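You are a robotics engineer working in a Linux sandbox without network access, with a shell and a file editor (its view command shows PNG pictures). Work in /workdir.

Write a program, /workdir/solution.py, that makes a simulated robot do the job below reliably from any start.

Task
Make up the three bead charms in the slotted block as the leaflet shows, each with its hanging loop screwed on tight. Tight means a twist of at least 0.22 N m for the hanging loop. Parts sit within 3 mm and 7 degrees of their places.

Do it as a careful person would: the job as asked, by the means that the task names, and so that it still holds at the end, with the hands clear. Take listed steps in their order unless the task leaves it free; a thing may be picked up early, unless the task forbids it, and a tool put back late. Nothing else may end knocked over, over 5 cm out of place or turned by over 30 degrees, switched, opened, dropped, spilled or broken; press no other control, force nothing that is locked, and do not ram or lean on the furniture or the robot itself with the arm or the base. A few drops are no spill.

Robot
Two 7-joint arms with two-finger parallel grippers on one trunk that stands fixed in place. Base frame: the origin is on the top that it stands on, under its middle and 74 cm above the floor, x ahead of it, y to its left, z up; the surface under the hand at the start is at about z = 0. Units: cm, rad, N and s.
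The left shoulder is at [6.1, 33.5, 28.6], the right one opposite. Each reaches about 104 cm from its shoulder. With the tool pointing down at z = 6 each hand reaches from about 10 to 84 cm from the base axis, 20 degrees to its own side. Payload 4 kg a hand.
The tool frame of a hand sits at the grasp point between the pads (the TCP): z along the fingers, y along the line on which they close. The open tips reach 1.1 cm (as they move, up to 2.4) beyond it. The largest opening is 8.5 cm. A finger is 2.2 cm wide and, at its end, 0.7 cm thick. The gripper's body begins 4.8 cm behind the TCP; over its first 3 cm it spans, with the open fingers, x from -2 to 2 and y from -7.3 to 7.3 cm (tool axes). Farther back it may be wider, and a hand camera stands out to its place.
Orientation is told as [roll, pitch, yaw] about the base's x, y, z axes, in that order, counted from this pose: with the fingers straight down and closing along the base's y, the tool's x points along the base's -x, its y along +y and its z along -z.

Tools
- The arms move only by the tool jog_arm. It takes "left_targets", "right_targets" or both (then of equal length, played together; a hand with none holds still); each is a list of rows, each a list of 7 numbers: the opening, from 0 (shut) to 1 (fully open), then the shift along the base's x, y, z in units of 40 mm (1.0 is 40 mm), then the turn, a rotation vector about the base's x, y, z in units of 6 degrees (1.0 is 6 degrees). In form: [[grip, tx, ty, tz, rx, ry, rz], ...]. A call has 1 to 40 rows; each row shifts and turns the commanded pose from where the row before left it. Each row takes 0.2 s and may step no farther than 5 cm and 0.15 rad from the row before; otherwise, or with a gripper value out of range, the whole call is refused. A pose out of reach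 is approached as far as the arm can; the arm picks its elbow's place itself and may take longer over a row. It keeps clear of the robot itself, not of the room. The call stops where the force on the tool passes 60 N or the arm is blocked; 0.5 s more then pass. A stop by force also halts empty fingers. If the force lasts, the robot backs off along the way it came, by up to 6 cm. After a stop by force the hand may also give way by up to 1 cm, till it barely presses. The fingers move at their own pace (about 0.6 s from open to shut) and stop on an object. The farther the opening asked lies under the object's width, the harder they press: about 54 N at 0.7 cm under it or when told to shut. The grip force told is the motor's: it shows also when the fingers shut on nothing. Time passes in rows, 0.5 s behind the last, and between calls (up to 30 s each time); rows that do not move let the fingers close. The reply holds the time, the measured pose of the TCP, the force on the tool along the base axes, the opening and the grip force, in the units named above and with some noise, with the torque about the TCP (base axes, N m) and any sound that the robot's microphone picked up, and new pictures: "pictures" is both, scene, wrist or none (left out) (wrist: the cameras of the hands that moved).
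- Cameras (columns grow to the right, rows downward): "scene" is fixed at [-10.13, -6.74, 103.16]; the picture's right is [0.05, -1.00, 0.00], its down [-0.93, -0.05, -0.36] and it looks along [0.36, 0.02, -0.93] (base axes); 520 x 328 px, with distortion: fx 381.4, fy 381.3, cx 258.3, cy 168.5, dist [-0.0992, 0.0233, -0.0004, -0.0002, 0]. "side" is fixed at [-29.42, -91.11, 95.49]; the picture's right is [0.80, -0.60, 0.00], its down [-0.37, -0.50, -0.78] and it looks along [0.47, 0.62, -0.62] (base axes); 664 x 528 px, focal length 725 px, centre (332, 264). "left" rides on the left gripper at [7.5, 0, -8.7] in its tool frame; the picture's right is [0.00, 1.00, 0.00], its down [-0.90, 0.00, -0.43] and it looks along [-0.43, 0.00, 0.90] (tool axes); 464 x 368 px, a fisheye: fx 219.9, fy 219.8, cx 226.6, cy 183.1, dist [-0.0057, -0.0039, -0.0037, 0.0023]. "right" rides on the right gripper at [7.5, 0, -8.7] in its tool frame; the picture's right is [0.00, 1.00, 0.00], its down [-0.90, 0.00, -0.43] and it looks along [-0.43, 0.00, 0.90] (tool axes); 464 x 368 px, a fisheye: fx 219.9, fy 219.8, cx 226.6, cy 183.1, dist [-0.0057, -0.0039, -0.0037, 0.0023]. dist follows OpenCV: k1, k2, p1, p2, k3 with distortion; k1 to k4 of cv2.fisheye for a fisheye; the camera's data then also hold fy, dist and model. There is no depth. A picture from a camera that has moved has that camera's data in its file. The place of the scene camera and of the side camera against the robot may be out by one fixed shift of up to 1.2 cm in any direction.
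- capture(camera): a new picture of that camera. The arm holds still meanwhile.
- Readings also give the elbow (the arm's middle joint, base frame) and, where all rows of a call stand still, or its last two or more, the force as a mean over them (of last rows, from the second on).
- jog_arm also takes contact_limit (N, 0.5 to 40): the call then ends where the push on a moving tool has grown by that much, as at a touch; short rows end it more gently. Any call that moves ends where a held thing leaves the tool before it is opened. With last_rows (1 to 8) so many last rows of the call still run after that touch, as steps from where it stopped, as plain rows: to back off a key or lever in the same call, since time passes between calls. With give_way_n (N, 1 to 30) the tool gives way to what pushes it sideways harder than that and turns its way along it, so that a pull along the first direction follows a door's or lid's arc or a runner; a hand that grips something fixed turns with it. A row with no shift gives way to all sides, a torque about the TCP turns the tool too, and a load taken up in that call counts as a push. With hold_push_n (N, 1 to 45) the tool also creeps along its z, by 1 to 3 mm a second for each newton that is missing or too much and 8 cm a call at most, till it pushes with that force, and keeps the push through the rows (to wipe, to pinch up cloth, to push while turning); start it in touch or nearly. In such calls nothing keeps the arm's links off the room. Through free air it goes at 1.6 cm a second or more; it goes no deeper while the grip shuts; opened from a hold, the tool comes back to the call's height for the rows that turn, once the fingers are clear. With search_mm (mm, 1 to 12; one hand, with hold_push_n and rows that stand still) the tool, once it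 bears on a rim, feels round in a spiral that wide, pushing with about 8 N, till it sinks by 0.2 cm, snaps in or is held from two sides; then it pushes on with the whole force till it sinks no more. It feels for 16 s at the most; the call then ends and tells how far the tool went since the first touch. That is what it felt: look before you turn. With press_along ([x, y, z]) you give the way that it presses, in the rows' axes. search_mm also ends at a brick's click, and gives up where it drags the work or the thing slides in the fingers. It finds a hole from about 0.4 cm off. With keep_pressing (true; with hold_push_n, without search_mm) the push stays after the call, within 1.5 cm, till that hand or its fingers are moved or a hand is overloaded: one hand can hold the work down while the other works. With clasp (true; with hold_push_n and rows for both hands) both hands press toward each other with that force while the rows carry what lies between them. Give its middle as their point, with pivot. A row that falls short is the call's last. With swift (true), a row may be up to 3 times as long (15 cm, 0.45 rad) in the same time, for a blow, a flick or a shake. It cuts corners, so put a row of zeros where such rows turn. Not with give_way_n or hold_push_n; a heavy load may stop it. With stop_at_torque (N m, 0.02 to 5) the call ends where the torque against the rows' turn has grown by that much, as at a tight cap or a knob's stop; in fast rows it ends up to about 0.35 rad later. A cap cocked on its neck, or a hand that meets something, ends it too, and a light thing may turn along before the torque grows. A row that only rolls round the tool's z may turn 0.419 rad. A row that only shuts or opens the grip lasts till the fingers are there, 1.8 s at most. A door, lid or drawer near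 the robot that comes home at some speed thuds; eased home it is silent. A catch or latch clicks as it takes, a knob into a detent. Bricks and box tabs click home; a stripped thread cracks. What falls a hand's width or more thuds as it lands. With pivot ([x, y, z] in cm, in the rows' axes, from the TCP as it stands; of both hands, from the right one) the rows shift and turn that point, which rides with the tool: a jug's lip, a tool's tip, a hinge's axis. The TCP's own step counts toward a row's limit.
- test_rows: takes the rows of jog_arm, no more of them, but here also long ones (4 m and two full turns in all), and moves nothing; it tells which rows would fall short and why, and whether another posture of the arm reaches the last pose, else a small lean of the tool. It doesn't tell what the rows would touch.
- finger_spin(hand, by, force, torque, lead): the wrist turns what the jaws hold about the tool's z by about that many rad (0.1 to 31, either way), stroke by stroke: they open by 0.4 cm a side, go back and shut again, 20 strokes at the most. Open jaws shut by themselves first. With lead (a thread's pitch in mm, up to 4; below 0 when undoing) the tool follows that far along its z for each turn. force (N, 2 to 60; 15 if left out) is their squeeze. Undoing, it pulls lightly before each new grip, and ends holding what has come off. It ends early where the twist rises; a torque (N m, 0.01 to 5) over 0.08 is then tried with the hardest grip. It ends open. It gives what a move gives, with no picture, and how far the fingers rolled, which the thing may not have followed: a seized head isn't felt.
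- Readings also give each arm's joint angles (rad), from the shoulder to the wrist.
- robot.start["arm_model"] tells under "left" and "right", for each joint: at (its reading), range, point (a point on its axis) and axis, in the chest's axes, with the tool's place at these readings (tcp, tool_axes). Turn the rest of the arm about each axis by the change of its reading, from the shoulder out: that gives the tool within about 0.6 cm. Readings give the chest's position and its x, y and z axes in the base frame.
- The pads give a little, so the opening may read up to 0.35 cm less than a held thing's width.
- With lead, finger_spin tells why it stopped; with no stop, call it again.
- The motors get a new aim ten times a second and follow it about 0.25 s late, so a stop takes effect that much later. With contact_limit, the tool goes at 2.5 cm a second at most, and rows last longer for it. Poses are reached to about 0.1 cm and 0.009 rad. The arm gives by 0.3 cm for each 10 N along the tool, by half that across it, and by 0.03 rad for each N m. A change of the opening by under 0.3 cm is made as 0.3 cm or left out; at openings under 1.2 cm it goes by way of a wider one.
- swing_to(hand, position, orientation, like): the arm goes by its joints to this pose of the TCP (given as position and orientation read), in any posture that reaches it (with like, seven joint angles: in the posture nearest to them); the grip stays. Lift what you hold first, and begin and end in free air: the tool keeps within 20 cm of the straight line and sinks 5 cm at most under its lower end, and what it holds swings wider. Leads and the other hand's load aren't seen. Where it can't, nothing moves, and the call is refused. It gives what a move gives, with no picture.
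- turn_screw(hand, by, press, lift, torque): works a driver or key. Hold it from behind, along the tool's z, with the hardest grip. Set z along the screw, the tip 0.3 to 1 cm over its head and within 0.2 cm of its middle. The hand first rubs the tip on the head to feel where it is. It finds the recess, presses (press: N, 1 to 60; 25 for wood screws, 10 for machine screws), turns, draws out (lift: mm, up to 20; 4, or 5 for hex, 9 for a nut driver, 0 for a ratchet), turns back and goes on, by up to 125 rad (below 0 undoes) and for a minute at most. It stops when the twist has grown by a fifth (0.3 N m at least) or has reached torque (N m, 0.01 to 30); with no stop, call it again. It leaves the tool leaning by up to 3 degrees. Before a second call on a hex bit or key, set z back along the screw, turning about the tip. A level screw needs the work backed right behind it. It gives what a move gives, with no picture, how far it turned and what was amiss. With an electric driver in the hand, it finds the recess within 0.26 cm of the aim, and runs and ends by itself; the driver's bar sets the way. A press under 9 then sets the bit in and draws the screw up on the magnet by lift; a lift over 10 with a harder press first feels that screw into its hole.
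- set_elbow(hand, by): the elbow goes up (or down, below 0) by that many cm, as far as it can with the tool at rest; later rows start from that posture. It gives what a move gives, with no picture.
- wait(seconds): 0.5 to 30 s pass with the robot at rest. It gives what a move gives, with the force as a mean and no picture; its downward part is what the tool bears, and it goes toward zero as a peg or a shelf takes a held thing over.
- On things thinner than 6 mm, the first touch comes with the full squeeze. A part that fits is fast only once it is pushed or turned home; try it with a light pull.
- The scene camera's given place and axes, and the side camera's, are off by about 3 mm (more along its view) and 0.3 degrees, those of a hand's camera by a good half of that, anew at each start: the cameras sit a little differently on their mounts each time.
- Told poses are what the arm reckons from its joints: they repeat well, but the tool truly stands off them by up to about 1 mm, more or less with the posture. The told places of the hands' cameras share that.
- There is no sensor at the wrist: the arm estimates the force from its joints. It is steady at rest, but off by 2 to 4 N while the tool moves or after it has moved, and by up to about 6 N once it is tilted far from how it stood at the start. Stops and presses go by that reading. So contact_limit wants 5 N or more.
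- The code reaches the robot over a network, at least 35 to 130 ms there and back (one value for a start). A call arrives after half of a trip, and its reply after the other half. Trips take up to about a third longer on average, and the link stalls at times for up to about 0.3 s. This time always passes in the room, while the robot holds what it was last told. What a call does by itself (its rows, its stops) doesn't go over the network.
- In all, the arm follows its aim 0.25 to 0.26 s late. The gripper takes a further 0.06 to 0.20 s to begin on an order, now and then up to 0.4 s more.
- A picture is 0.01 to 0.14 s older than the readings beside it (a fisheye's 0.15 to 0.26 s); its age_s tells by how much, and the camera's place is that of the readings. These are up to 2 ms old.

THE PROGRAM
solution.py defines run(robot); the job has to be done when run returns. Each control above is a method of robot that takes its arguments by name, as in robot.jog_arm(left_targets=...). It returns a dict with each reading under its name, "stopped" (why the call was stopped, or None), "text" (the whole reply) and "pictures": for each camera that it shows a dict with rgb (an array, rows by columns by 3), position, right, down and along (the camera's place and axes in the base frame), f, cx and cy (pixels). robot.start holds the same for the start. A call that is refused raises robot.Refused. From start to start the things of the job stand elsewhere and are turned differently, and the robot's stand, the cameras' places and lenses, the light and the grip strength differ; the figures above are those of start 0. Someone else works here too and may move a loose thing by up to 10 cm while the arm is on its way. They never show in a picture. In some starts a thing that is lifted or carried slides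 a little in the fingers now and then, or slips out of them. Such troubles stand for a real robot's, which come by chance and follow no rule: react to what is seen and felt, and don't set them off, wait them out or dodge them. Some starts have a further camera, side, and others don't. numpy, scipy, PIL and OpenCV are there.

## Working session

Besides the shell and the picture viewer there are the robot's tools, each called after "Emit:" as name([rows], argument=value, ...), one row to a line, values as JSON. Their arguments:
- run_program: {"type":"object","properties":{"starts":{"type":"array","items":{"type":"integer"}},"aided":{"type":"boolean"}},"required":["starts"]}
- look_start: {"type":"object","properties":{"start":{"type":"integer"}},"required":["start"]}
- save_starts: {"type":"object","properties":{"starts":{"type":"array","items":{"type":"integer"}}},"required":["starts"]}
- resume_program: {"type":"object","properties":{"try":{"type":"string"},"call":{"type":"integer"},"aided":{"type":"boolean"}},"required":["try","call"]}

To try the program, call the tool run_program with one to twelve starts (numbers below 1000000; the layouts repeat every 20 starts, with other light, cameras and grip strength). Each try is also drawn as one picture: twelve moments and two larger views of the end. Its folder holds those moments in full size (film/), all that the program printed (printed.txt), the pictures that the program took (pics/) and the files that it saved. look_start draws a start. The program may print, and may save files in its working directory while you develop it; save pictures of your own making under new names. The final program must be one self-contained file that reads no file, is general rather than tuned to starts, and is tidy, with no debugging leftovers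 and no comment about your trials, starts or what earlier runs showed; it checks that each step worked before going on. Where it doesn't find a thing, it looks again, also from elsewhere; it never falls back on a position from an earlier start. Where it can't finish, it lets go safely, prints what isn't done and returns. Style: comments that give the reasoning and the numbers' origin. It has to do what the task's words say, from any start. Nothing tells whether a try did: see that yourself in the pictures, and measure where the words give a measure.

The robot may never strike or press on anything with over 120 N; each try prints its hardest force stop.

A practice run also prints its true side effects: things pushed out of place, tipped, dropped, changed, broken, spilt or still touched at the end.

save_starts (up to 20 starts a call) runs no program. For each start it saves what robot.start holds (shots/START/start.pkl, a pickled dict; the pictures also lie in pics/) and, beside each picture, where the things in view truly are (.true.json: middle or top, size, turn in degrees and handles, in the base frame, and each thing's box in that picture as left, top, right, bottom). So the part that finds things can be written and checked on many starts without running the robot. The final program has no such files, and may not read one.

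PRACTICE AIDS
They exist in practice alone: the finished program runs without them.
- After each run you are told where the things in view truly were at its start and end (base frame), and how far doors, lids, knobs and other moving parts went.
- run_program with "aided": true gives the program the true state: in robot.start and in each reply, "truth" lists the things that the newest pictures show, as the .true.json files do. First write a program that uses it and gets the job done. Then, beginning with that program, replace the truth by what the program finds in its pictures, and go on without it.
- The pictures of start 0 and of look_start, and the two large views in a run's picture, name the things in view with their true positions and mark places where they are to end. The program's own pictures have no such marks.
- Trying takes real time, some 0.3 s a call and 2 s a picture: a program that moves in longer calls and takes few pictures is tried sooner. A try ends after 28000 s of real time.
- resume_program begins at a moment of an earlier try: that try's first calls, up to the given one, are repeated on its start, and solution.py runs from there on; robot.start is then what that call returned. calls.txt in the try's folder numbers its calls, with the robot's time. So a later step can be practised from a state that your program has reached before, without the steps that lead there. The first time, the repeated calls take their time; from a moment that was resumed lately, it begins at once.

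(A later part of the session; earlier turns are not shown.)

View /workdir/v/a.png

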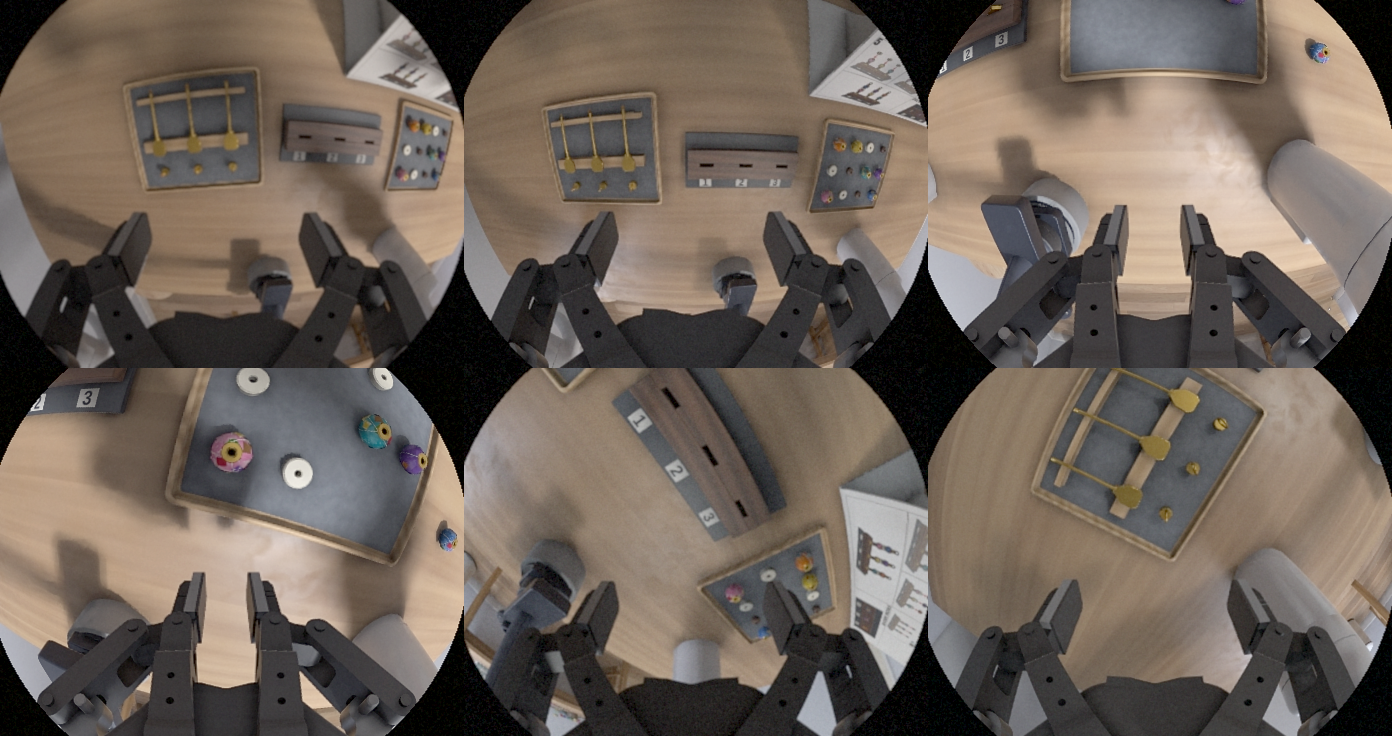

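View /workdir/v/b.png

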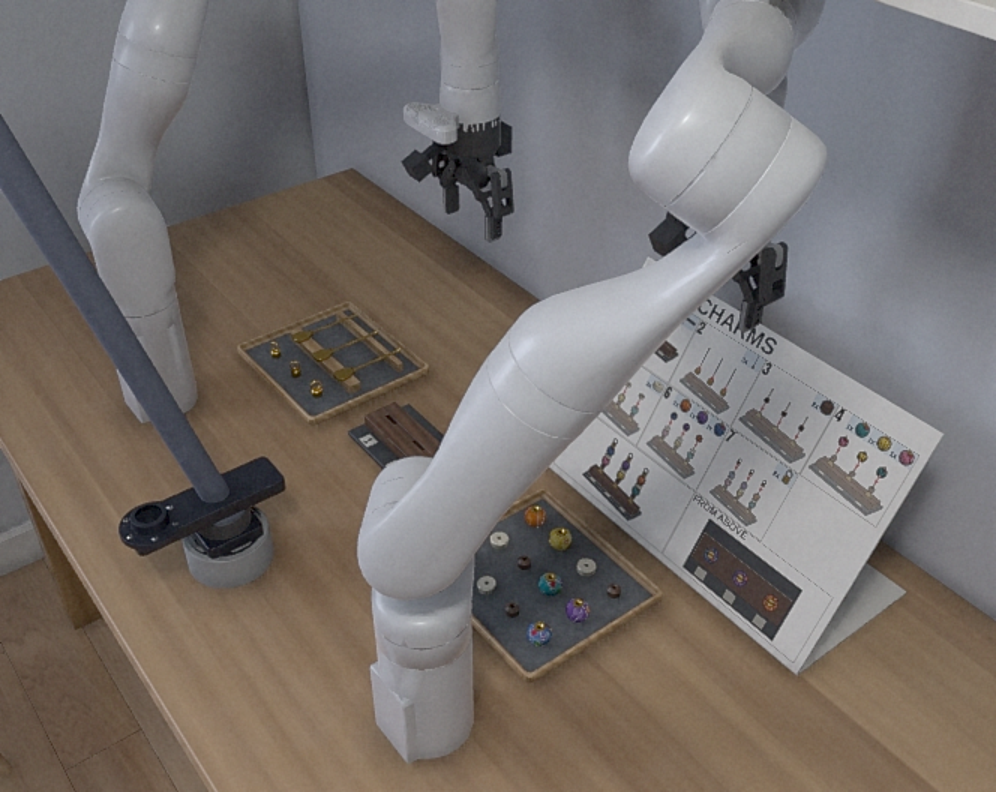

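```bash
cd /workdir && ls && wc -l src/* && cat mk.sh && cat src/00_head.py src/10_view.py src/20_block.py
```

```text
__pycache__
base.py
c1.py
cal013.pkl
dev.py
e1.py
e2.py
e3.py
e4.py
e5.py
e6.py
e7.py
e8.py
kin.py
lib.py
mk.sh
mkres.py
pics
runs
shots
solution.py
src
start0
t1.py
t10.py
t11.py
t2.py
t3.py
t4.py
t5.py
t6.py
t7.py
t8.py
t9.py
v
x1.py
x2.py
x3.py
x4.py
  102 src/00_head.py
  110 src/10_view.py
   74 src/20_block.py
  154 src/30_brass.py
   60 src/40_beads.py
  136 src/50_arm.py
  554 src/60_job.py
   65 src/90_dev.py
 1255 total
#!/bin/sh
cd /workdir; cat src/[0-9]*.py > solution.py; python3 -m py_compile solution.py
"""Makes up three bead charms in the slotted block and screws their hanging loops on.

Lengths are in cm and angles in degrees unless a name says otherwise. Everything is found
with the two hand cameras. The left hand does the bars and the loops, the right hand the beads.
"""
from collections import namedtuple

import cv2
import numpy as np
from scipy.optimize import least_squares, linear_sum_assignment
from scipy.spatial.transform import Rotation

X, Y, Z = np.eye(3)

# ---------------------------------------------------------------- the kit, as measured

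# The block's frame lies on the table under the middle slot, with x away from the labels.
SLOT_Y = (6.5, 0.0, -6.5)           # slots 1, 2 and 3
SLOT_SIZE, BLOCK_TOP, SLOT_FLOOR = (0.55, 2.3), 2.6, 0.8
LABEL_SIZE, LABEL_X, LABEL_Z = (1.6, 2.0), -3.8, 0.87
TRAY_FLOOR = 0.5

# A bar's frame lies in the end of its paddle, with z along the rod and y across the paddle.
BAR_LENGTH, COLLAR_TOP, ROD_RADIUS = 11.0, 3.0, 0.175
RAIL_Z = 2.2                        # height of a bar's axis on the tray's rails
ROD_TIP = SLOT_FLOOR + BAR_LENGTH

# A bead's or loop's frame lies in the middle of its underside, with z along its hole.
Bead = namedtuple('Bead', 'width height hole')
BIG, DARK, SPACER = Bead(2.7, 2.5, 0.7), Bead(1.6, 1.4, 0.55), Bead(2.2, 0.9, 0.55)
# For each big bead: its range of hues, the saturation that sets it off from the bluish mat or the
# orange wood, and the least share of its outline that has this colour (the rest is flecks and eyelet).
COLOURS = {'orange': (10, 35, 0.66, 0.35), 'yellow': (39, 65, 0.58, 0.45), 'teal': (150, 198, 0.30, 0.13),
           'blue': (203, 245, 0.33, 0.11), 'purple': (255, 305, 0.28, 0.16), 'pink': (315, 358, 0.24, 0.20)}
BEADS = {'dark': DARK, 'spacer': SPACER, **{colour: BIG for colour in COLOURS}}
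BARREL_RADIUS, BARREL_HEIGHT, RING_MIDDLE, RING_THICKNESS = 0.7, 1.2, 1.85, 0.39

# The leaflet's steps 2 to 5, each for slots 1, 2 and 3.
LAYERS = (('dark', 'dark', 'dark'), ('pink', 'yellow', 'teal'),
          ('spacer', 'spacer', 'spacer'), ('blue', 'purple', 'orange'))


class Trouble(Exception):
    """A step that did not work and cannot be put right."""


# ---------------------------------------------------------------- geometry

Pose = namedtuple('Pose', 'at axes')    # a place, and the frame's axes as columns


def turn(axis, degrees):
    return Rotation.from_rotvec(np.radians(degrees) * np.asarray(axis, float)).as_matrix()


def tool_axes(yaw, pitch=0.0, roll=0.0):
    """With a pitch below 0 the fingers point away from the camera's side."""
    return turn(Z, yaw) @ turn(Y, pitch) @ turn(X, roll) @ np.diag([-1.0, 1.0, -1.0])


def tool_angles(axes):
    return Rotation.from_matrix(axes @ np.diag([-1.0, 1.0, -1.0])).as_euler('ZYX', degrees=True)


def chain(outer, inner):
    return Pose(outer.at + outer.axes @ inner.at, outer.axes @ inner.axes)


def inverse(pose):
    return Pose(-pose.axes.T @ pose.at, pose.axes.T)


def points_of(pose, points):
    return pose.at + np.asarray(points, float) @ pose.axes.T


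def heading(vector):
    return np.degrees(np.arctan2(vector[1], vector[0]))


def wrap(degrees, period=360.0):
    return (degrees + period / 2) % period - period / 2


def angle_between(a, b):
    return np.degrees(np.arctan2(np.linalg.norm(np.cross(a, b)), np.dot(a, b)))


def apart(a, b):
    """The level distance between two places."""
    return np.hypot(a[0] - b[0], a[1] - b[1])


def box(xs, ys, zs):
    return np.array([(x, y, z) for x in xs for y in ys for z in zs], float)


def finger_reach(opening):
    """How far the finger tips stand out beyond the TCP: 2.4 when shut, 1.1 when fully open."""
    return 2.4 - 1.3 * (opening / 8.5) ** 2.4


# ---------------------------------------------------------------- pictures

class View:
    """A hand camera's picture, with the hand's pose and the camera's mount on the hand."""

    def __init__(self, picture, hand, opening, mount, white):
        self.raw = picture['rgb']
        self.rgb = self.raw.astype(np.float32) * np.float32(white)
        self.focal = np.array([picture['f'], picture['fy']])
        self.centre = np.array([picture['cx'], picture['cy']])
        self.dist = picture['dist']
        self.hand, self.opening = hand, opening
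        self.camera = chain(hand, mount)
        self.clear = self.unhidden()

    def project(self, points, camera=None):
        camera = camera or self.camera
        local = (np.asarray(points, float) - camera.at) @ camera.axes
        radius = np.maximum(np.hypot(local[..., 0], local[..., 1]), 1e-9)
        angle = np.arctan2(radius, local[..., 2])
        bent = angle * np.polyval([*self.dist[::-1], 1.0], np.minimum(angle, 1.2) ** 2)
        return local[..., :2] * (bent / radius)[..., None] * self.focal + self.centre

    def unhidden(self):
        """1 where the picture shows the room, 0 on the gripper and outside the lens's circle."""
        rows, columns = np.indices(self.raw.shape[:2])
        clear = ((np.hypot(columns - self.centre[0], rows - self.centre[1]) < 224) & (rows < 330)).astype(np.uint8)
        half, tip = self.opening / 2, finger_reach(self.opening)
        parts = [np.vstack([box((-2, 2.2), (-3.2, 3.2), (-4.6,)), box((-3.5, 3.5), (-3.8, 3.8), (-7.5,))])]
        for side in (-1, 1):
            pad = box((-1.15, 1.15), (half - 0.05, half + 0.75), (tip - 4.2, tip))
            finger = box((-0.9, 0.9), (half + 0.5, half + 1.5), (tip - 4.2, tip - 1.6))
            links = np.vstack([box((-1.6, 1.6), (half, half + 2.4), (tip - 4.2,)),
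                               box((-1.6, 1.6), (1.0, 7.3), (-7.0,)),
                               box((-1.6, 1.6), (5.0 + half / 2,), (-4.9,))])
            parts += [part * (1, side, 1) for part in (pad, finger, links)]
        for part in parts:
            outline = cv2.convexHull(self.project(points_of(self.hand, part)).astype(np.float32))
            cv2.fillConvexPoly(clear, np.round(outline).astype(np.int32), 0)
        return clear.astype(np.float32)

    def sample(self, image, points):
        pixels = self.project(points).astype(np.float32)
        return cv2.remap(image, pixels[..., 0], pixels[..., 1], cv2.INTER_LINEAR)

    def grey(self):
        return self.rgb.mean(2)

    def brass(self):
        """How much each pixel looks like brass: about 1 on it, 0.35 on wood and 0 on grey."""
        _, green, blue = cv2.split(cv2.GaussianBlur(self.rgb, (0, 0), 0.6))
        glint = self.raw[..., :2].min(2) > 235      # burnt out, so without a colour of its own
        return np.where(glint, 1.0, 1.7 * (green - blue) / (green + blue + 12)).astype(np.float32)


def sheet(pose, half_x, half_y, per_cm):
    """A grid of points on the x-y plane of a pose, to see a picture as from straight above it."""
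    xs, ys = (np.arange(-round(half * per_cm), round(half * per_cm) + 1) / per_cm for half in (half_x, half_y))
    return pose.at + xs[:, None, None] * pose.axes[:, 0] + ys[None, :, None] * pose.axes[:, 1]


def level(x, y, z, yaw=0.0):
    return Pose(np.array([x, y, z], float), turn(Z, yaw))


def edge_kernel(outside, band):
    """Inside less outside along an outline; `outside` is each cell's signed distance from it."""
    kernel = -outside * np.exp(-0.5 * (outside / band) ** 2)
    return np.where(kernel > 0, kernel / kernel.clip(0).sum(), kernel / (-kernel).clip(0).sum()).astype(np.float32)


def from_rectangle(size):
    return lambda cells: np.max(np.abs(cells[..., :2]) - np.array(size) / 2, axis=-1)


def from_circle(width):
    return lambda cells: np.hypot(cells[..., 0], cells[..., 1]) - width / 2


def centre_on(view, image, guess, outline, half, play, band=0.08):
    """Shifts an outline in the plane of `guess` to where the image is brightest inside it against
    outside. Returns that place and the contrast there, which is 0 if the place is not in sight."""
    per_cm, half = 25, np.asarray(half) + 3 * band
    kernel = edge_kernel(outline(sheet(level(0, 0, 0), *half, per_cm)), band)
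    cells = sheet(guess, *(half + play), per_cm)
    score = cv2.matchTemplate(view.sample(image, cells), kernel, cv2.TM_CCORR)
    hidden = cv2.matchTemplate(1 - view.sample(view.clear, cells), np.abs(kernel), cv2.TM_CCORR)
    i, j = np.unravel_index(np.where(hidden < 0.02, score, -np.inf).argmax(), score.shape)
    if not (0 < i < score.shape[0] - 1 and 0 < j < score.shape[1] - 1):
        return guess.at, 0.0
    shift = np.array([i + vertex(*score[i - 1:i + 2, j]), j + vertex(*score[i, j - 1:j + 2])])
    shift = (shift - (np.array(score.shape) - 1) / 2) / per_cm
    return guess.at + guess.axes[:, :2] @ shift, float(score[i, j])


def vertex(before, at, after):
    """Where the parabola through three even samples has its top, from the middle one."""
    return float(np.clip(0.5 * (before - after) / min(before - 2 * at + after, -1e-9), -0.5, 0.5))


def peaks(score, least, spacing):
    """The cells of a map's separate tops, the highest first."""
    score, found = score.copy(), []
    while score.max() > least and len(found) < 40:
        i, j = np.unravel_index(score.argmax(), score.shape)
        found.append((i, j))
        cv2.circle(score, (int(j), int(i)), int(spacing), float(least), -1)
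    return found


# ---------------------------------------------------------------- finding the block

# What is measured on the block: its three white labels and its three dark slots.
MARKS = ([((LABEL_X, y, LABEL_Z), LABEL_SIZE, 1) for y in SLOT_Y]
         + [((0.0, y, BLOCK_TOP), SLOT_SIZE, -1) for y in SLOT_Y])


def spot_block(view):
    """Rough poses for the block in a wide view, the likeliest first: three bright patches in a
    row, with a dark strip (the wood) beside them."""
    per_cm, found = 6, []
    shade = np.log(view.grey() + 10)
    for yaw in range(-40, 41, 4):
        plane = level(*view.hand.at[:2], LABEL_Z, yaw)
        cells = sheet(plane, 30, 40, per_cm)
        image = view.sample(shade, cells)
        seen = cv2.erode(view.sample(view.clear, cells), np.ones((11, 11)))
        patch = cv2.blur(image, (11, 7))

        def shifted(values, x, y):
            return np.roll(values, (-round(x * per_cm), -round(y * per_cm)), (0, 1))

        beside = [shifted(patch, x, y) for x, y in ((0, 2.2), (0, -2.2), (2.2, 0), (2.2, 2), (2.2, -2), (5, 0))]
        label = np.where(seen > 0.99, patch - np.max(beside, axis=0), 0)
        score = np.min([shifted(label, LABEL_X, y) for y in SLOT_Y], axis=0)
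        i, j = np.unravel_index(score.argmax(), score.shape)
        found.append((score[i, j], level(*cells[i, j, :2], 0, yaw)))
    poses = []
    for score, pose in sorted(found, key=lambda item: -item[0]):
        if score > 0.2 and all(apart(pose.at, other.at) > 4 for other in poses):
            poses.append(pose)
    return poses


def measure_marks(view, block, play):
    """The picture places of those marks that are in sight, by their number in MARKS."""
    grey, pixels = view.grey(), {}
    for number, (place, size, sign) in enumerate(MARKS):
        guess = Pose(points_of(block, place), block.axes)
        at, contrast = centre_on(view, sign * grey, guess, from_rectangle(size), np.array(size) / 2, play)
        if contrast > 0.12 * view.sample(grey, sheet(guess, 1.2, 1.4, 5)).mean():
            pixels[number] = view.project(at)
    return pixels


def white_of(view, block):
    """Gains for red, green and blue that make the labels' paper neutral."""
    paper = np.vstack([view.sample(view.raw.astype(np.float32), sheet(chain(block, level(*place)), 0.6, 0.8, 10))
                       .reshape(-1, 3) for place, _, sign in MARKS if sign > 0])
    colour = paper[paper.sum(1) > np.median(paper.sum(1))].mean(0)
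    return colour.mean() / colour


def adjust(sightings, block, mount, mount_known):
    """Fits the block's pose, and unless it is known the camera's mount, to the marks measured in
    several views. Views at different yaws tell the two apart. Returns both and the misfit in pixels."""
    marks = np.array([place for place, _, _ in MARKS])
    # A camera sits within about 0.17 cm and 0.003 rad of its told place; the arm's height is good to 0.06 cm.
    spread = np.array([5, 5, 0.06, 20] + [0.17] * 3 + [0.003] * 3) * np.where(np.arange(10) > 3, not mount_known, 1)

    def unpack(values):
        step = values * spread
        return (Pose(block.at * (1, 1, 0) + step[:3], turn(Z, step[3]) @ block.axes),
                Pose(mount.at + step[4:7], Rotation.from_rotvec(step[7:]).as_matrix() @ mount.axes))

    def misses(values):
        pose, camera = unpack(values)
        return np.concatenate([view.project(points_of(pose, marks[number]), chain(view.hand, camera)) - pixel
                               for view, pixels in sightings for number, pixel in pixels.items()])

    values = least_squares(lambda v: np.r_[misses(v) / 0.5, v], np.zeros(10), loss='soft_l1', f_scale=2).x
    return (*unpack(values), 1.5 * np.median(np.abs(misses(values))))
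```

```bash
cd /workdir && cat src/30_brass.py src/40_beads.py src/50_arm.py
```

```text
# ---------------------------------------------------------------- finding the brass parts

def drum(radius, low, high, sides=12):
    turns = np.linspace(0, 2 * np.pi, sides, endpoint=False)
    return np.array([(radius * np.cos(t), radius * np.sin(t), z) for t in turns for z in (low, high)])


def rod_shape(low, high):
    """In short lengths, as the fisheye bends straight lines."""
    cuts = np.linspace(low, high, int(np.ceil((high - low) / 2)) + 1)
    return [drum(ROD_RADIUS, a, b) for a, b in zip(cuts, cuts[1:])]


def ring_shape(radius=0.62, wire=0.08):
    def section(t):
        return [((radius + wire * np.cos(u)) * np.cos(t), wire * np.sin(u),
                 RING_MIDDLE + (radius + wire * np.cos(u)) * np.sin(t)) for u in np.arange(6) * np.pi / 3]
    turns = np.linspace(0, 2 * np.pi, 13)
    return [np.array(section(a) + section(b)) for a, b in zip(turns, turns[1:])]


# A shape is a list of convex pieces, each given by its corners. The loop's ring lies in its x-z plane.
PADDLE_SHAPE = [np.array([(x, side * y, z) for x in (-0.22, 0.22) for side in (-1, 1)
                          for y, z in ((0.7, 0), (1.1, 0.4), (1.1, 1.85), (0.45, 2.8))]),
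                drum(0.45, 2.8, COLLAR_TOP)]
BAR_SHAPE = PADDLE_SHAPE + rod_shape(COLLAR_TOP, BAR_LENGTH)
LOOP_SHAPE = [drum(0.65, 0, 1.15, 16)] + ring_shape()


class Window:
    """The part of a view around a brass part, to compare with the part's outline at a trial pose."""
    FINE = 4        # outlines are drawn this many times finer than the picture

    def __init__(self, view, shape, pose, margin, hidden=()):
        self.view = view
        pixels = view.project(points_of(pose, np.vstack(shape)))
        limit = np.array(view.clear.shape[::-1])
        self.low = np.clip(pixels.min(0) - margin, 0, limit - 2).astype(int)
        self.high = np.clip(pixels.max(0) + margin, self.low + 2, limit).astype(int)
        part = np.s_[self.low[1]:self.high[1], self.low[0]:self.high[0]]
        self.brass, self.clear = view.brass()[part], view.clear[part]
        if hidden:
            self.clear = self.clear * (self.draw(hidden, level(0, 0, 0)) < 0.01)

    def draw(self, shape, pose):
        size = self.high - self.low
        canvas = np.zeros((size[1] * self.FINE, size[0] * self.FINE), np.uint8)
        pixels = self.view.project(points_of(pose, np.vstack(shape))) - self.low
        corners = np.round(((pixels + 0.5) * self.FINE - 0.5) * 16).astype(np.int32)
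        for piece in np.split(corners, np.cumsum([len(piece) for piece in shape])[:-1]):
            cv2.fillConvexPoly(canvas, cv2.convexHull(piece), 255, cv2.LINE_8, 4)
        return cv2.resize(canvas, tuple(int(n) for n in size), interpolation=cv2.INTER_AREA) / np.float32(255)

    def expect(self, shape, pose, blur):
        """Takes the brass's level from inside the outline and the ground's from around it."""
        inside = self.draw(shape, pose)
        around = self.clear * (cv2.GaussianBlur(inside, (0, 0), blur) < 0.06)
        self.ground = (cv2.GaussianBlur(np.minimum(self.brass, 0.55) * around, (0, 0), 2 + blur)
                       / (cv2.GaussianBlur(around, (0, 0), 2 + blur) + 1e-6))
        body = self.brass[(inside > 0.9) & (self.clear > 0)]
        self.level = max(0.65, np.median(body)) if body.size else 1.0
        self.seen = cv2.GaussianBlur(np.minimum(self.brass, 1.1 * self.level) * self.clear, (0, 0), blur - 0.9)
        self.blur = blur

    def model(self, shape, pose):
        cover = cv2.GaussianBlur(self.draw(shape, pose), (0, 0), 0.9)
        return cover, (self.ground + cover * (self.level - self.ground)) * self.clear

    def misses(self, shape, pose):
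        return (cv2.GaussianBlur(self.model(shape, pose)[1], (0, 0), self.blur - 0.9) - self.seen).ravel()

    def tally(self, shape, pose):
        """The misfit near the outline, and what it would be with no part there."""
        cover, model = self.model(shape, pose)
        near = cv2.dilate(cover, np.ones((7, 7))) > 0.3
        return np.array([((image - self.seen)[near] ** 2).sum() for image in (model, self.ground * self.clear)])


def nudged(pose, middle, step):
    """The pose after a shift (cm) and a turn (degrees) about its own axes through `middle`."""
    axes = pose.axes @ Rotation.from_rotvec(np.radians(step[3:])).as_matrix()
    return Pose(points_of(pose, middle + step[:3]) - axes @ middle, axes)


def fit_shape(views, shape, pose, middle, spread, blurs=(3.0, 1.8, 1.2), hidden=()):
    """Moves a shape till its outline matches the brass in the views, from blurred to sharp.
    `spread` is how far it may be off along and about its own axes (0: not at all).
    Returns the pose and how much of the brass there the shape explains (about 0.9 if it is right)."""
    middle, spread = np.array(middle, float), np.array(spread, float)
    free, step = np.flatnonzero(spread), np.zeros(6)
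    probes = np.diag([0.04] * 3 + [np.degrees(0.04 / np.abs(np.vstack(shape) - middle).max())] * 2 + [3.0])
    windows = [Window(view, shape, pose, 24, hidden) for view in views]

    def misses(trial):
        # Neighbouring pixels err together, hence the low weight against `spread`.
        placed = nudged(pose, middle, trial)
        return np.concatenate([window.misses(shape, placed) for window in windows] + [0.5 * trial[free] / spread[free]])

    for blur in blurs:
        for _ in range(4):
            for window in windows:
                window.expect(shape, nudged(pose, middle, step), blur)
            slopes = np.array([(misses(step + probes[k]) - misses(step - probes[k])) / 2 for k in free])
            change = np.linalg.solve(slopes @ slopes.T, -slopes @ misses(step))
            step[free] += np.clip(change, -8, 8) * probes[free, free]
            if np.abs(change).max() < 0.1 * blur:
                break
    pose = nudged(pose, middle, step)
    left, whole = sum(window.tally(shape, pose) for window in windows)
    return pose, 1 - left / max(whole, 1e-6)


def lying(at, yaw):
    """The pose of a bar or loop that lies level with its z along `yaw` and its x down."""
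    return Pose(np.asarray(at, float), turn(Z, yaw) @ turn(Y, 90))


def spot_brass(view, z):
    """Rough poses of the bars, and places of other small brass things, that lie at about height z."""
    per_cm, plane = 8, level(*view.hand.at[:2], z)
    cells = sheet(plane, 28, 32, per_cm)
    brass = view.sample(view.brass() * view.clear, cells)
    radius = np.linalg.norm(sheet(level(0, 0, 0), 2.4, 2.4, per_cm), axis=-1)
    core, rim = (np.float32(mask / mask.sum()) for mask in (radius < 0.6, (radius > 1.8) & (radius < 2.4)))
    blobs = cv2.filter2D(brass, -1, core) - cv2.filter2D(brass, -1, rim)
    turns = np.radians(np.arange(0, 360, 1.5))
    along = np.stack([np.cos(turns), np.sin(turns)], -1)[:, None]
    across = along[..., ::-1] * (-1, 1)
    bars, others = [], []
    for i, j in peaks(blobs, 0.35, 2.2 * per_cm):
        def strip(side):
            spots = np.float32((i, j) + per_cm * (along * np.arange(2.2, 9, 0.2)[:, None] + across * side))
            return cv2.remap(brass, spots[..., 1], spots[..., 0], cv2.INTER_LINEAR)

        # A bar shows as a thin ridge of brass that runs away from its paddle.
        sides = np.arange(-0.45, 0.46, 0.15)
        ridges = np.array([np.percentile(strip(s) - np.maximum(strip(s - 0.6), strip(s + 0.6)), 35, axis=1)
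                           for s in sides])
        side, way = np.unravel_index(ridges.argmax(), ridges.shape)
        if ridges.max() > 0.13:
            end = cells[i, j] + np.r_[sides[side] * across[way, 0] - 1.3 * along[way, 0], 0]
            bars.append(lying(end, np.degrees(turns[way])))
        else:
            others.append(cells[i, j])
    return bars, others


def fit_standing_loop(views, at):
    """The ring's direction is not known, so the fit starts from four."""
    fits = [fit_shape(views, LOOP_SHAPE, level(*at, yaw), (0, 0, 1), (0.5, 0.5, 0, 0, 0, 40))
            for yaw in (0, 45, 90, 135)]
    return max(fits, key=lambda fit: fit[1])


# ---------------------------------------------------------------- finding the beads

Sighting = namedtuple('Sighting', 'at name strength')


def spot_beads(view, middle, half, z=1.4):
    """The beads that lie within `half` of a place, wherever their holes point."""
    per_cm, sectors = 8, 10
    cells = sheet(level(*middle[:2], z), half + 2, half + 2, per_cm)
    rgb, seen = view.sample(view.rgb, cells), view.sample(view.clear, cells)
    grid = sheet(level(0, 0, 0), 2.4, 2.4, per_cm)
    radius = np.linalg.norm(grid, axis=-1)
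    sector = np.floor(np.arctan2(grid[..., 1], grid[..., 0]) / (2 * np.pi) * sectors) % sectors

    def mean(image, mask):
        return cv2.filter2D(image, -1, np.float32(mask / mask.sum()))

    def tops(score, least, name):
        in_sight = mean(seen, radius < BEADS[name].width / 2 + 0.3) > 0.95
        return [Sighting(cells[i, j], name, float(score[i, j] / least)) for i, j in
                peaks(score * in_sight, least, 1.5 * per_cm) if np.abs(cells[i, j] - middle)[:2].max() <= half]

    def stands_out(image, bead):
        """By how much a disc exceeds its surroundings on nearly every side; an edge does so on half at most."""
        edge = bead.width / 2
        inner, outer = (radius > 0.45 * edge) & (radius < 0.9 * edge), (radius > edge + 0.1) & (radius < edge + 0.6)
        steps = [mean(image, inner & (sector == k)) - mean(image, outer & (sector == k)) for k in range(sectors)]
        return np.sort(steps, axis=0)[1:4].mean(0)

    # The big beads are told by their colour.
    hue, saturation, value = cv2.split(cv2.cvtColor(cv2.GaussianBlur(rgb, (0, 0), 0.6), cv2.COLOR_RGB2HSV))
    saturation *= value / (value + 4)       # the hue of black is noise
    big = []
    for name, (low, high, rich, least) in COLOURS.items():
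        match = np.clip(np.minimum(hue - low, high - hue) / 6 + 0.5, 0, 1) * np.clip((saturation - rich) / 0.1 + 0.5, 0, 1)
        big += tops(mean(match, radius < 1.4) - mean(match, (radius > 1.8) & (radius < 2.4)), least, name)

    # A spacer is white on any ground. A dark bead is redder than the mat or darker than the table.
    red, _, blue = cv2.split(np.log(rgb + 12))
    tint = mean(red - blue, radius < 0.7)
    small = tops(stands_out(blue, SPACER) * (np.abs(tint) < 0.25), 0.16, 'spacer')
    small += tops(np.maximum(stands_out(red - blue, DARK), 0.6 * stands_out(-red, DARK)) * (tint > 0.08) * (tint < 0.8),
                  0.15, 'dark')

    beads = []
    for group in (big, small):
        for sighting in sorted(group, key=lambda s: -s.strength):
            if all(apart(sighting.at, other.at) > 0.42 * (BEADS[sighting.name].width + BEADS[other.name].width)
                   for other in beads):
                beads.append(sighting)
    return beads


def find_hole(view, top, bead, play):
    """The middle of a bead's hole in the plane of `top`, and how much darker than its rim it is (0 to 1)."""
    shade = np.log(view.rgb[..., :2].mean(2) + 10)
    at, contrast = centre_on(view, -shade, top, from_circle(bead.hole), [bead.hole / 2] * 2, play, band=0.1)
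    return at, 1 - np.exp(-contrast)


# ---------------------------------------------------------------- the arms

class Arm:
    """One arm with its hand and camera."""
    WRIST = 31.0                # from the wrist's joints to the TCP
    SPAN = (25.6, 68.0)         # from the shoulder to the wrist, between a folded and a straight elbow

    def __init__(self, robot, side):
        self.robot, self.side = robot, side
        self.sign = 1 if side == 'left' else -1
        self.shoulder = np.array([6.0, 33.0 * self.sign, 28.6])
        self.take(robot.start)
        self.asked = min(self.opening, 8.5)
        picture = robot.start['pictures'][side]
        axes = Rotation.from_matrix(np.array([picture[k] for k in ('right', 'down', 'along')]).T).as_matrix()
        self.mount = chain(inverse(self.pose), Pose(np.array(picture['position']), axes))
        self.white = np.ones(3)
        self.block = None       # as this arm measures it: each arm errs in its own way

    def take(self, reply):
        roll, pitch, yaw = np.degrees(reply[self.side + '_orientation'])
        self.pose = Pose(np.array(reply[self.side + '_position']), tool_axes(yaw, pitch, roll))
        self.opening = reply[self.side + '_opening']
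        self.joints = np.degrees(reply[self.side + '_joint angles'])
        self.force = np.array(reply[self.side + '_ft_force'])
        self.torque = np.array(reply[self.side + '_ft_torque'])
        return reply

    def wrist(self, pose):
        return pose.at - self.WRIST * pose.axes[:, 2] - self.shoulder

    def reaches(self, *poses):
        return all(self.SPAN[0] <= np.linalg.norm(self.wrist(pose)) <= self.SPAN[1] for pose in poses)

    def easy_yaw(self, pose):
        """The yaw at which the last joint is in the middle of its range: camera away from the shoulder."""
        return 180 + heading(self.wrist(pose))

    def rows_through(self, poses, step):
        """Rows along straight lines from here through the poses, of `step` cm and 8 degrees at most."""
        rows, last = [], self.pose
        for pose in poses:
            shift = pose.at - last.at
            rotation = Rotation.from_matrix(pose.axes @ last.axes.T).as_rotvec(degrees=True)
            count = int(max(1, np.ceil(np.linalg.norm(shift) / step), np.ceil(np.linalg.norm(rotation) / 8)))
            rows += [[*(shift / 4 / count), *(rotation / 6 / count)]] * count
            last = pose
        return rows

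    def send(self, rows, **options):
        """Plays rows of shifts and turns. Returns whether all of them were played."""
        for first in range(0, len(rows), 40):
            targets = [[float(self.asked / 8.5), *map(float, row)] for row in rows[first:first + 40]]
            reply = self.take(self.robot.jog_arm(**{self.side + '_targets': targets}, pictures='none', **options))
            if reply['stopped'] or 'out of reach' in reply['text']:
                return False
        return True

    def off(self, pose):
        """How far the hand is from a pose, with a degree counting as 0.1 cm."""
        angle = Rotation.from_matrix(pose.axes @ self.pose.axes.T).magnitude()
        return max(np.linalg.norm(pose.at - self.pose.at), np.degrees(angle) / 10)

    def go(self, *poses, step=3.0):
        """Moves through free air."""
        for _ in range(3):
            self.send(self.rows_through(poses, step))
            if self.off(poses[-1]) < 0.6:
                return
            poses = poses[int(np.argmin([np.linalg.norm(pose.at - self.pose.at) for pose in poses])):]
        raise Trouble(f'the {self.side} arm cannot get to {poses[-1].at.round(1)}')

    def settle(self, pose):
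        """Takes out the 0.1 cm by which a move falls short."""
        for _ in range(3):
            if self.off(pose) < 0.03:
                break
            self.send(self.rows_through([pose], 1.0))

    def feel(self, pose, limit=8.0, step=0.25):
        """Moves slowly to a pose. Returns False if something was met on the way."""
        for _ in range(2):      # the force is only estimated, so one stop may be a false one
            self.send(self.rows_through([pose], step), contact_limit=limit)
            if np.linalg.norm(pose.at - self.pose.at) < 0.15:
                return True
            limit *= 0.7
        return False

    def jaws(self, opening):
        """Opens or shuts the jaws, and returns the opening at which they stand."""
        self.asked = min(opening, 8.5)
        self.send([[0] * 6])
        return self.opening

    def look(self):
        self.send([[0] * 6] * 2)        # a picture is up to 0.26 s old, so the hand has to have been at rest
        return View(self.capture(), self.pose, self.opening, self.mount, self.white)

    def capture(self):
        return self.robot.capture(camera=self.side)['pictures'][self.side]

    def swing(self, pose):
        """Crosses free air by the joints, and arrives with the elbow up. Along straight lines the
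        elbow would drift, and in time wind the shoulder up to its end."""
        wrist = self.wrist(pose)
        upper, fore, span = 42.1, 31.4, np.linalg.norm(wrist)
        bend = np.degrees(np.arccos(np.clip((span ** 2 - upper ** 2 - fore ** 2) / (2 * upper * fore), -1, 1)))
        lean = angle_between(Z, wrist) - heading((upper + fore * np.cos(np.radians(bend)), fore * np.sin(np.radians(bend))))
        outward = turn(Z, heading(wrist)) @ X
        droop = heading((pose.axes[2, 2], pose.axes[:, 2] @ outward)) % 360 - lean - bend
        twist = np.clip(wrap(self.easy_yaw(pose) - tool_angles(pose.axes)[0]), -150, 150)
        like = (-self.sign * heading(wrist), lean, 0, bend, 0, droop, self.sign * twist)
        note('swing', self.side[0], pose.at, tool_angles(pose.axes).round(), np.round(like))
        self.take(self.robot.swing_to(hand=self.side, position=pose.at.tolist(), like=np.radians(like).tolist(),
                                      orientation=np.radians(tool_angles(pose.axes)[::-1]).tolist()))
        note('   ->', self.off(pose), self.joints.round())


def shifted(pose, by):
    return Pose(pose.at + by, pose.axes)


def at_height(pose, z):
    return shifted(pose, Z * max(0.0, z - pose.at[2]))


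def hand_boxes(opening):
    """The hand as boxes in the tool's frame: fingers, inner and outer links, camera, body."""
    half = opening / 2
    return np.array([((-1.2, -half - 1.5, -2.0), (1.2, half + 1.5, finger_reach(opening))),
                     ((-2.0, -half - 3.3, -4.8), (2.0, half + 3.3, -2.0)),
                     ((-2.0, -7.3, -7.8), (2.0, 7.3, -4.2)),
                     ((2.0, -2.8, -12.0), (10.0, 2.8, -6.8)),
                     ((-4.5, -4.5, -35.0), (4.5, 4.5, -7.8))])
```

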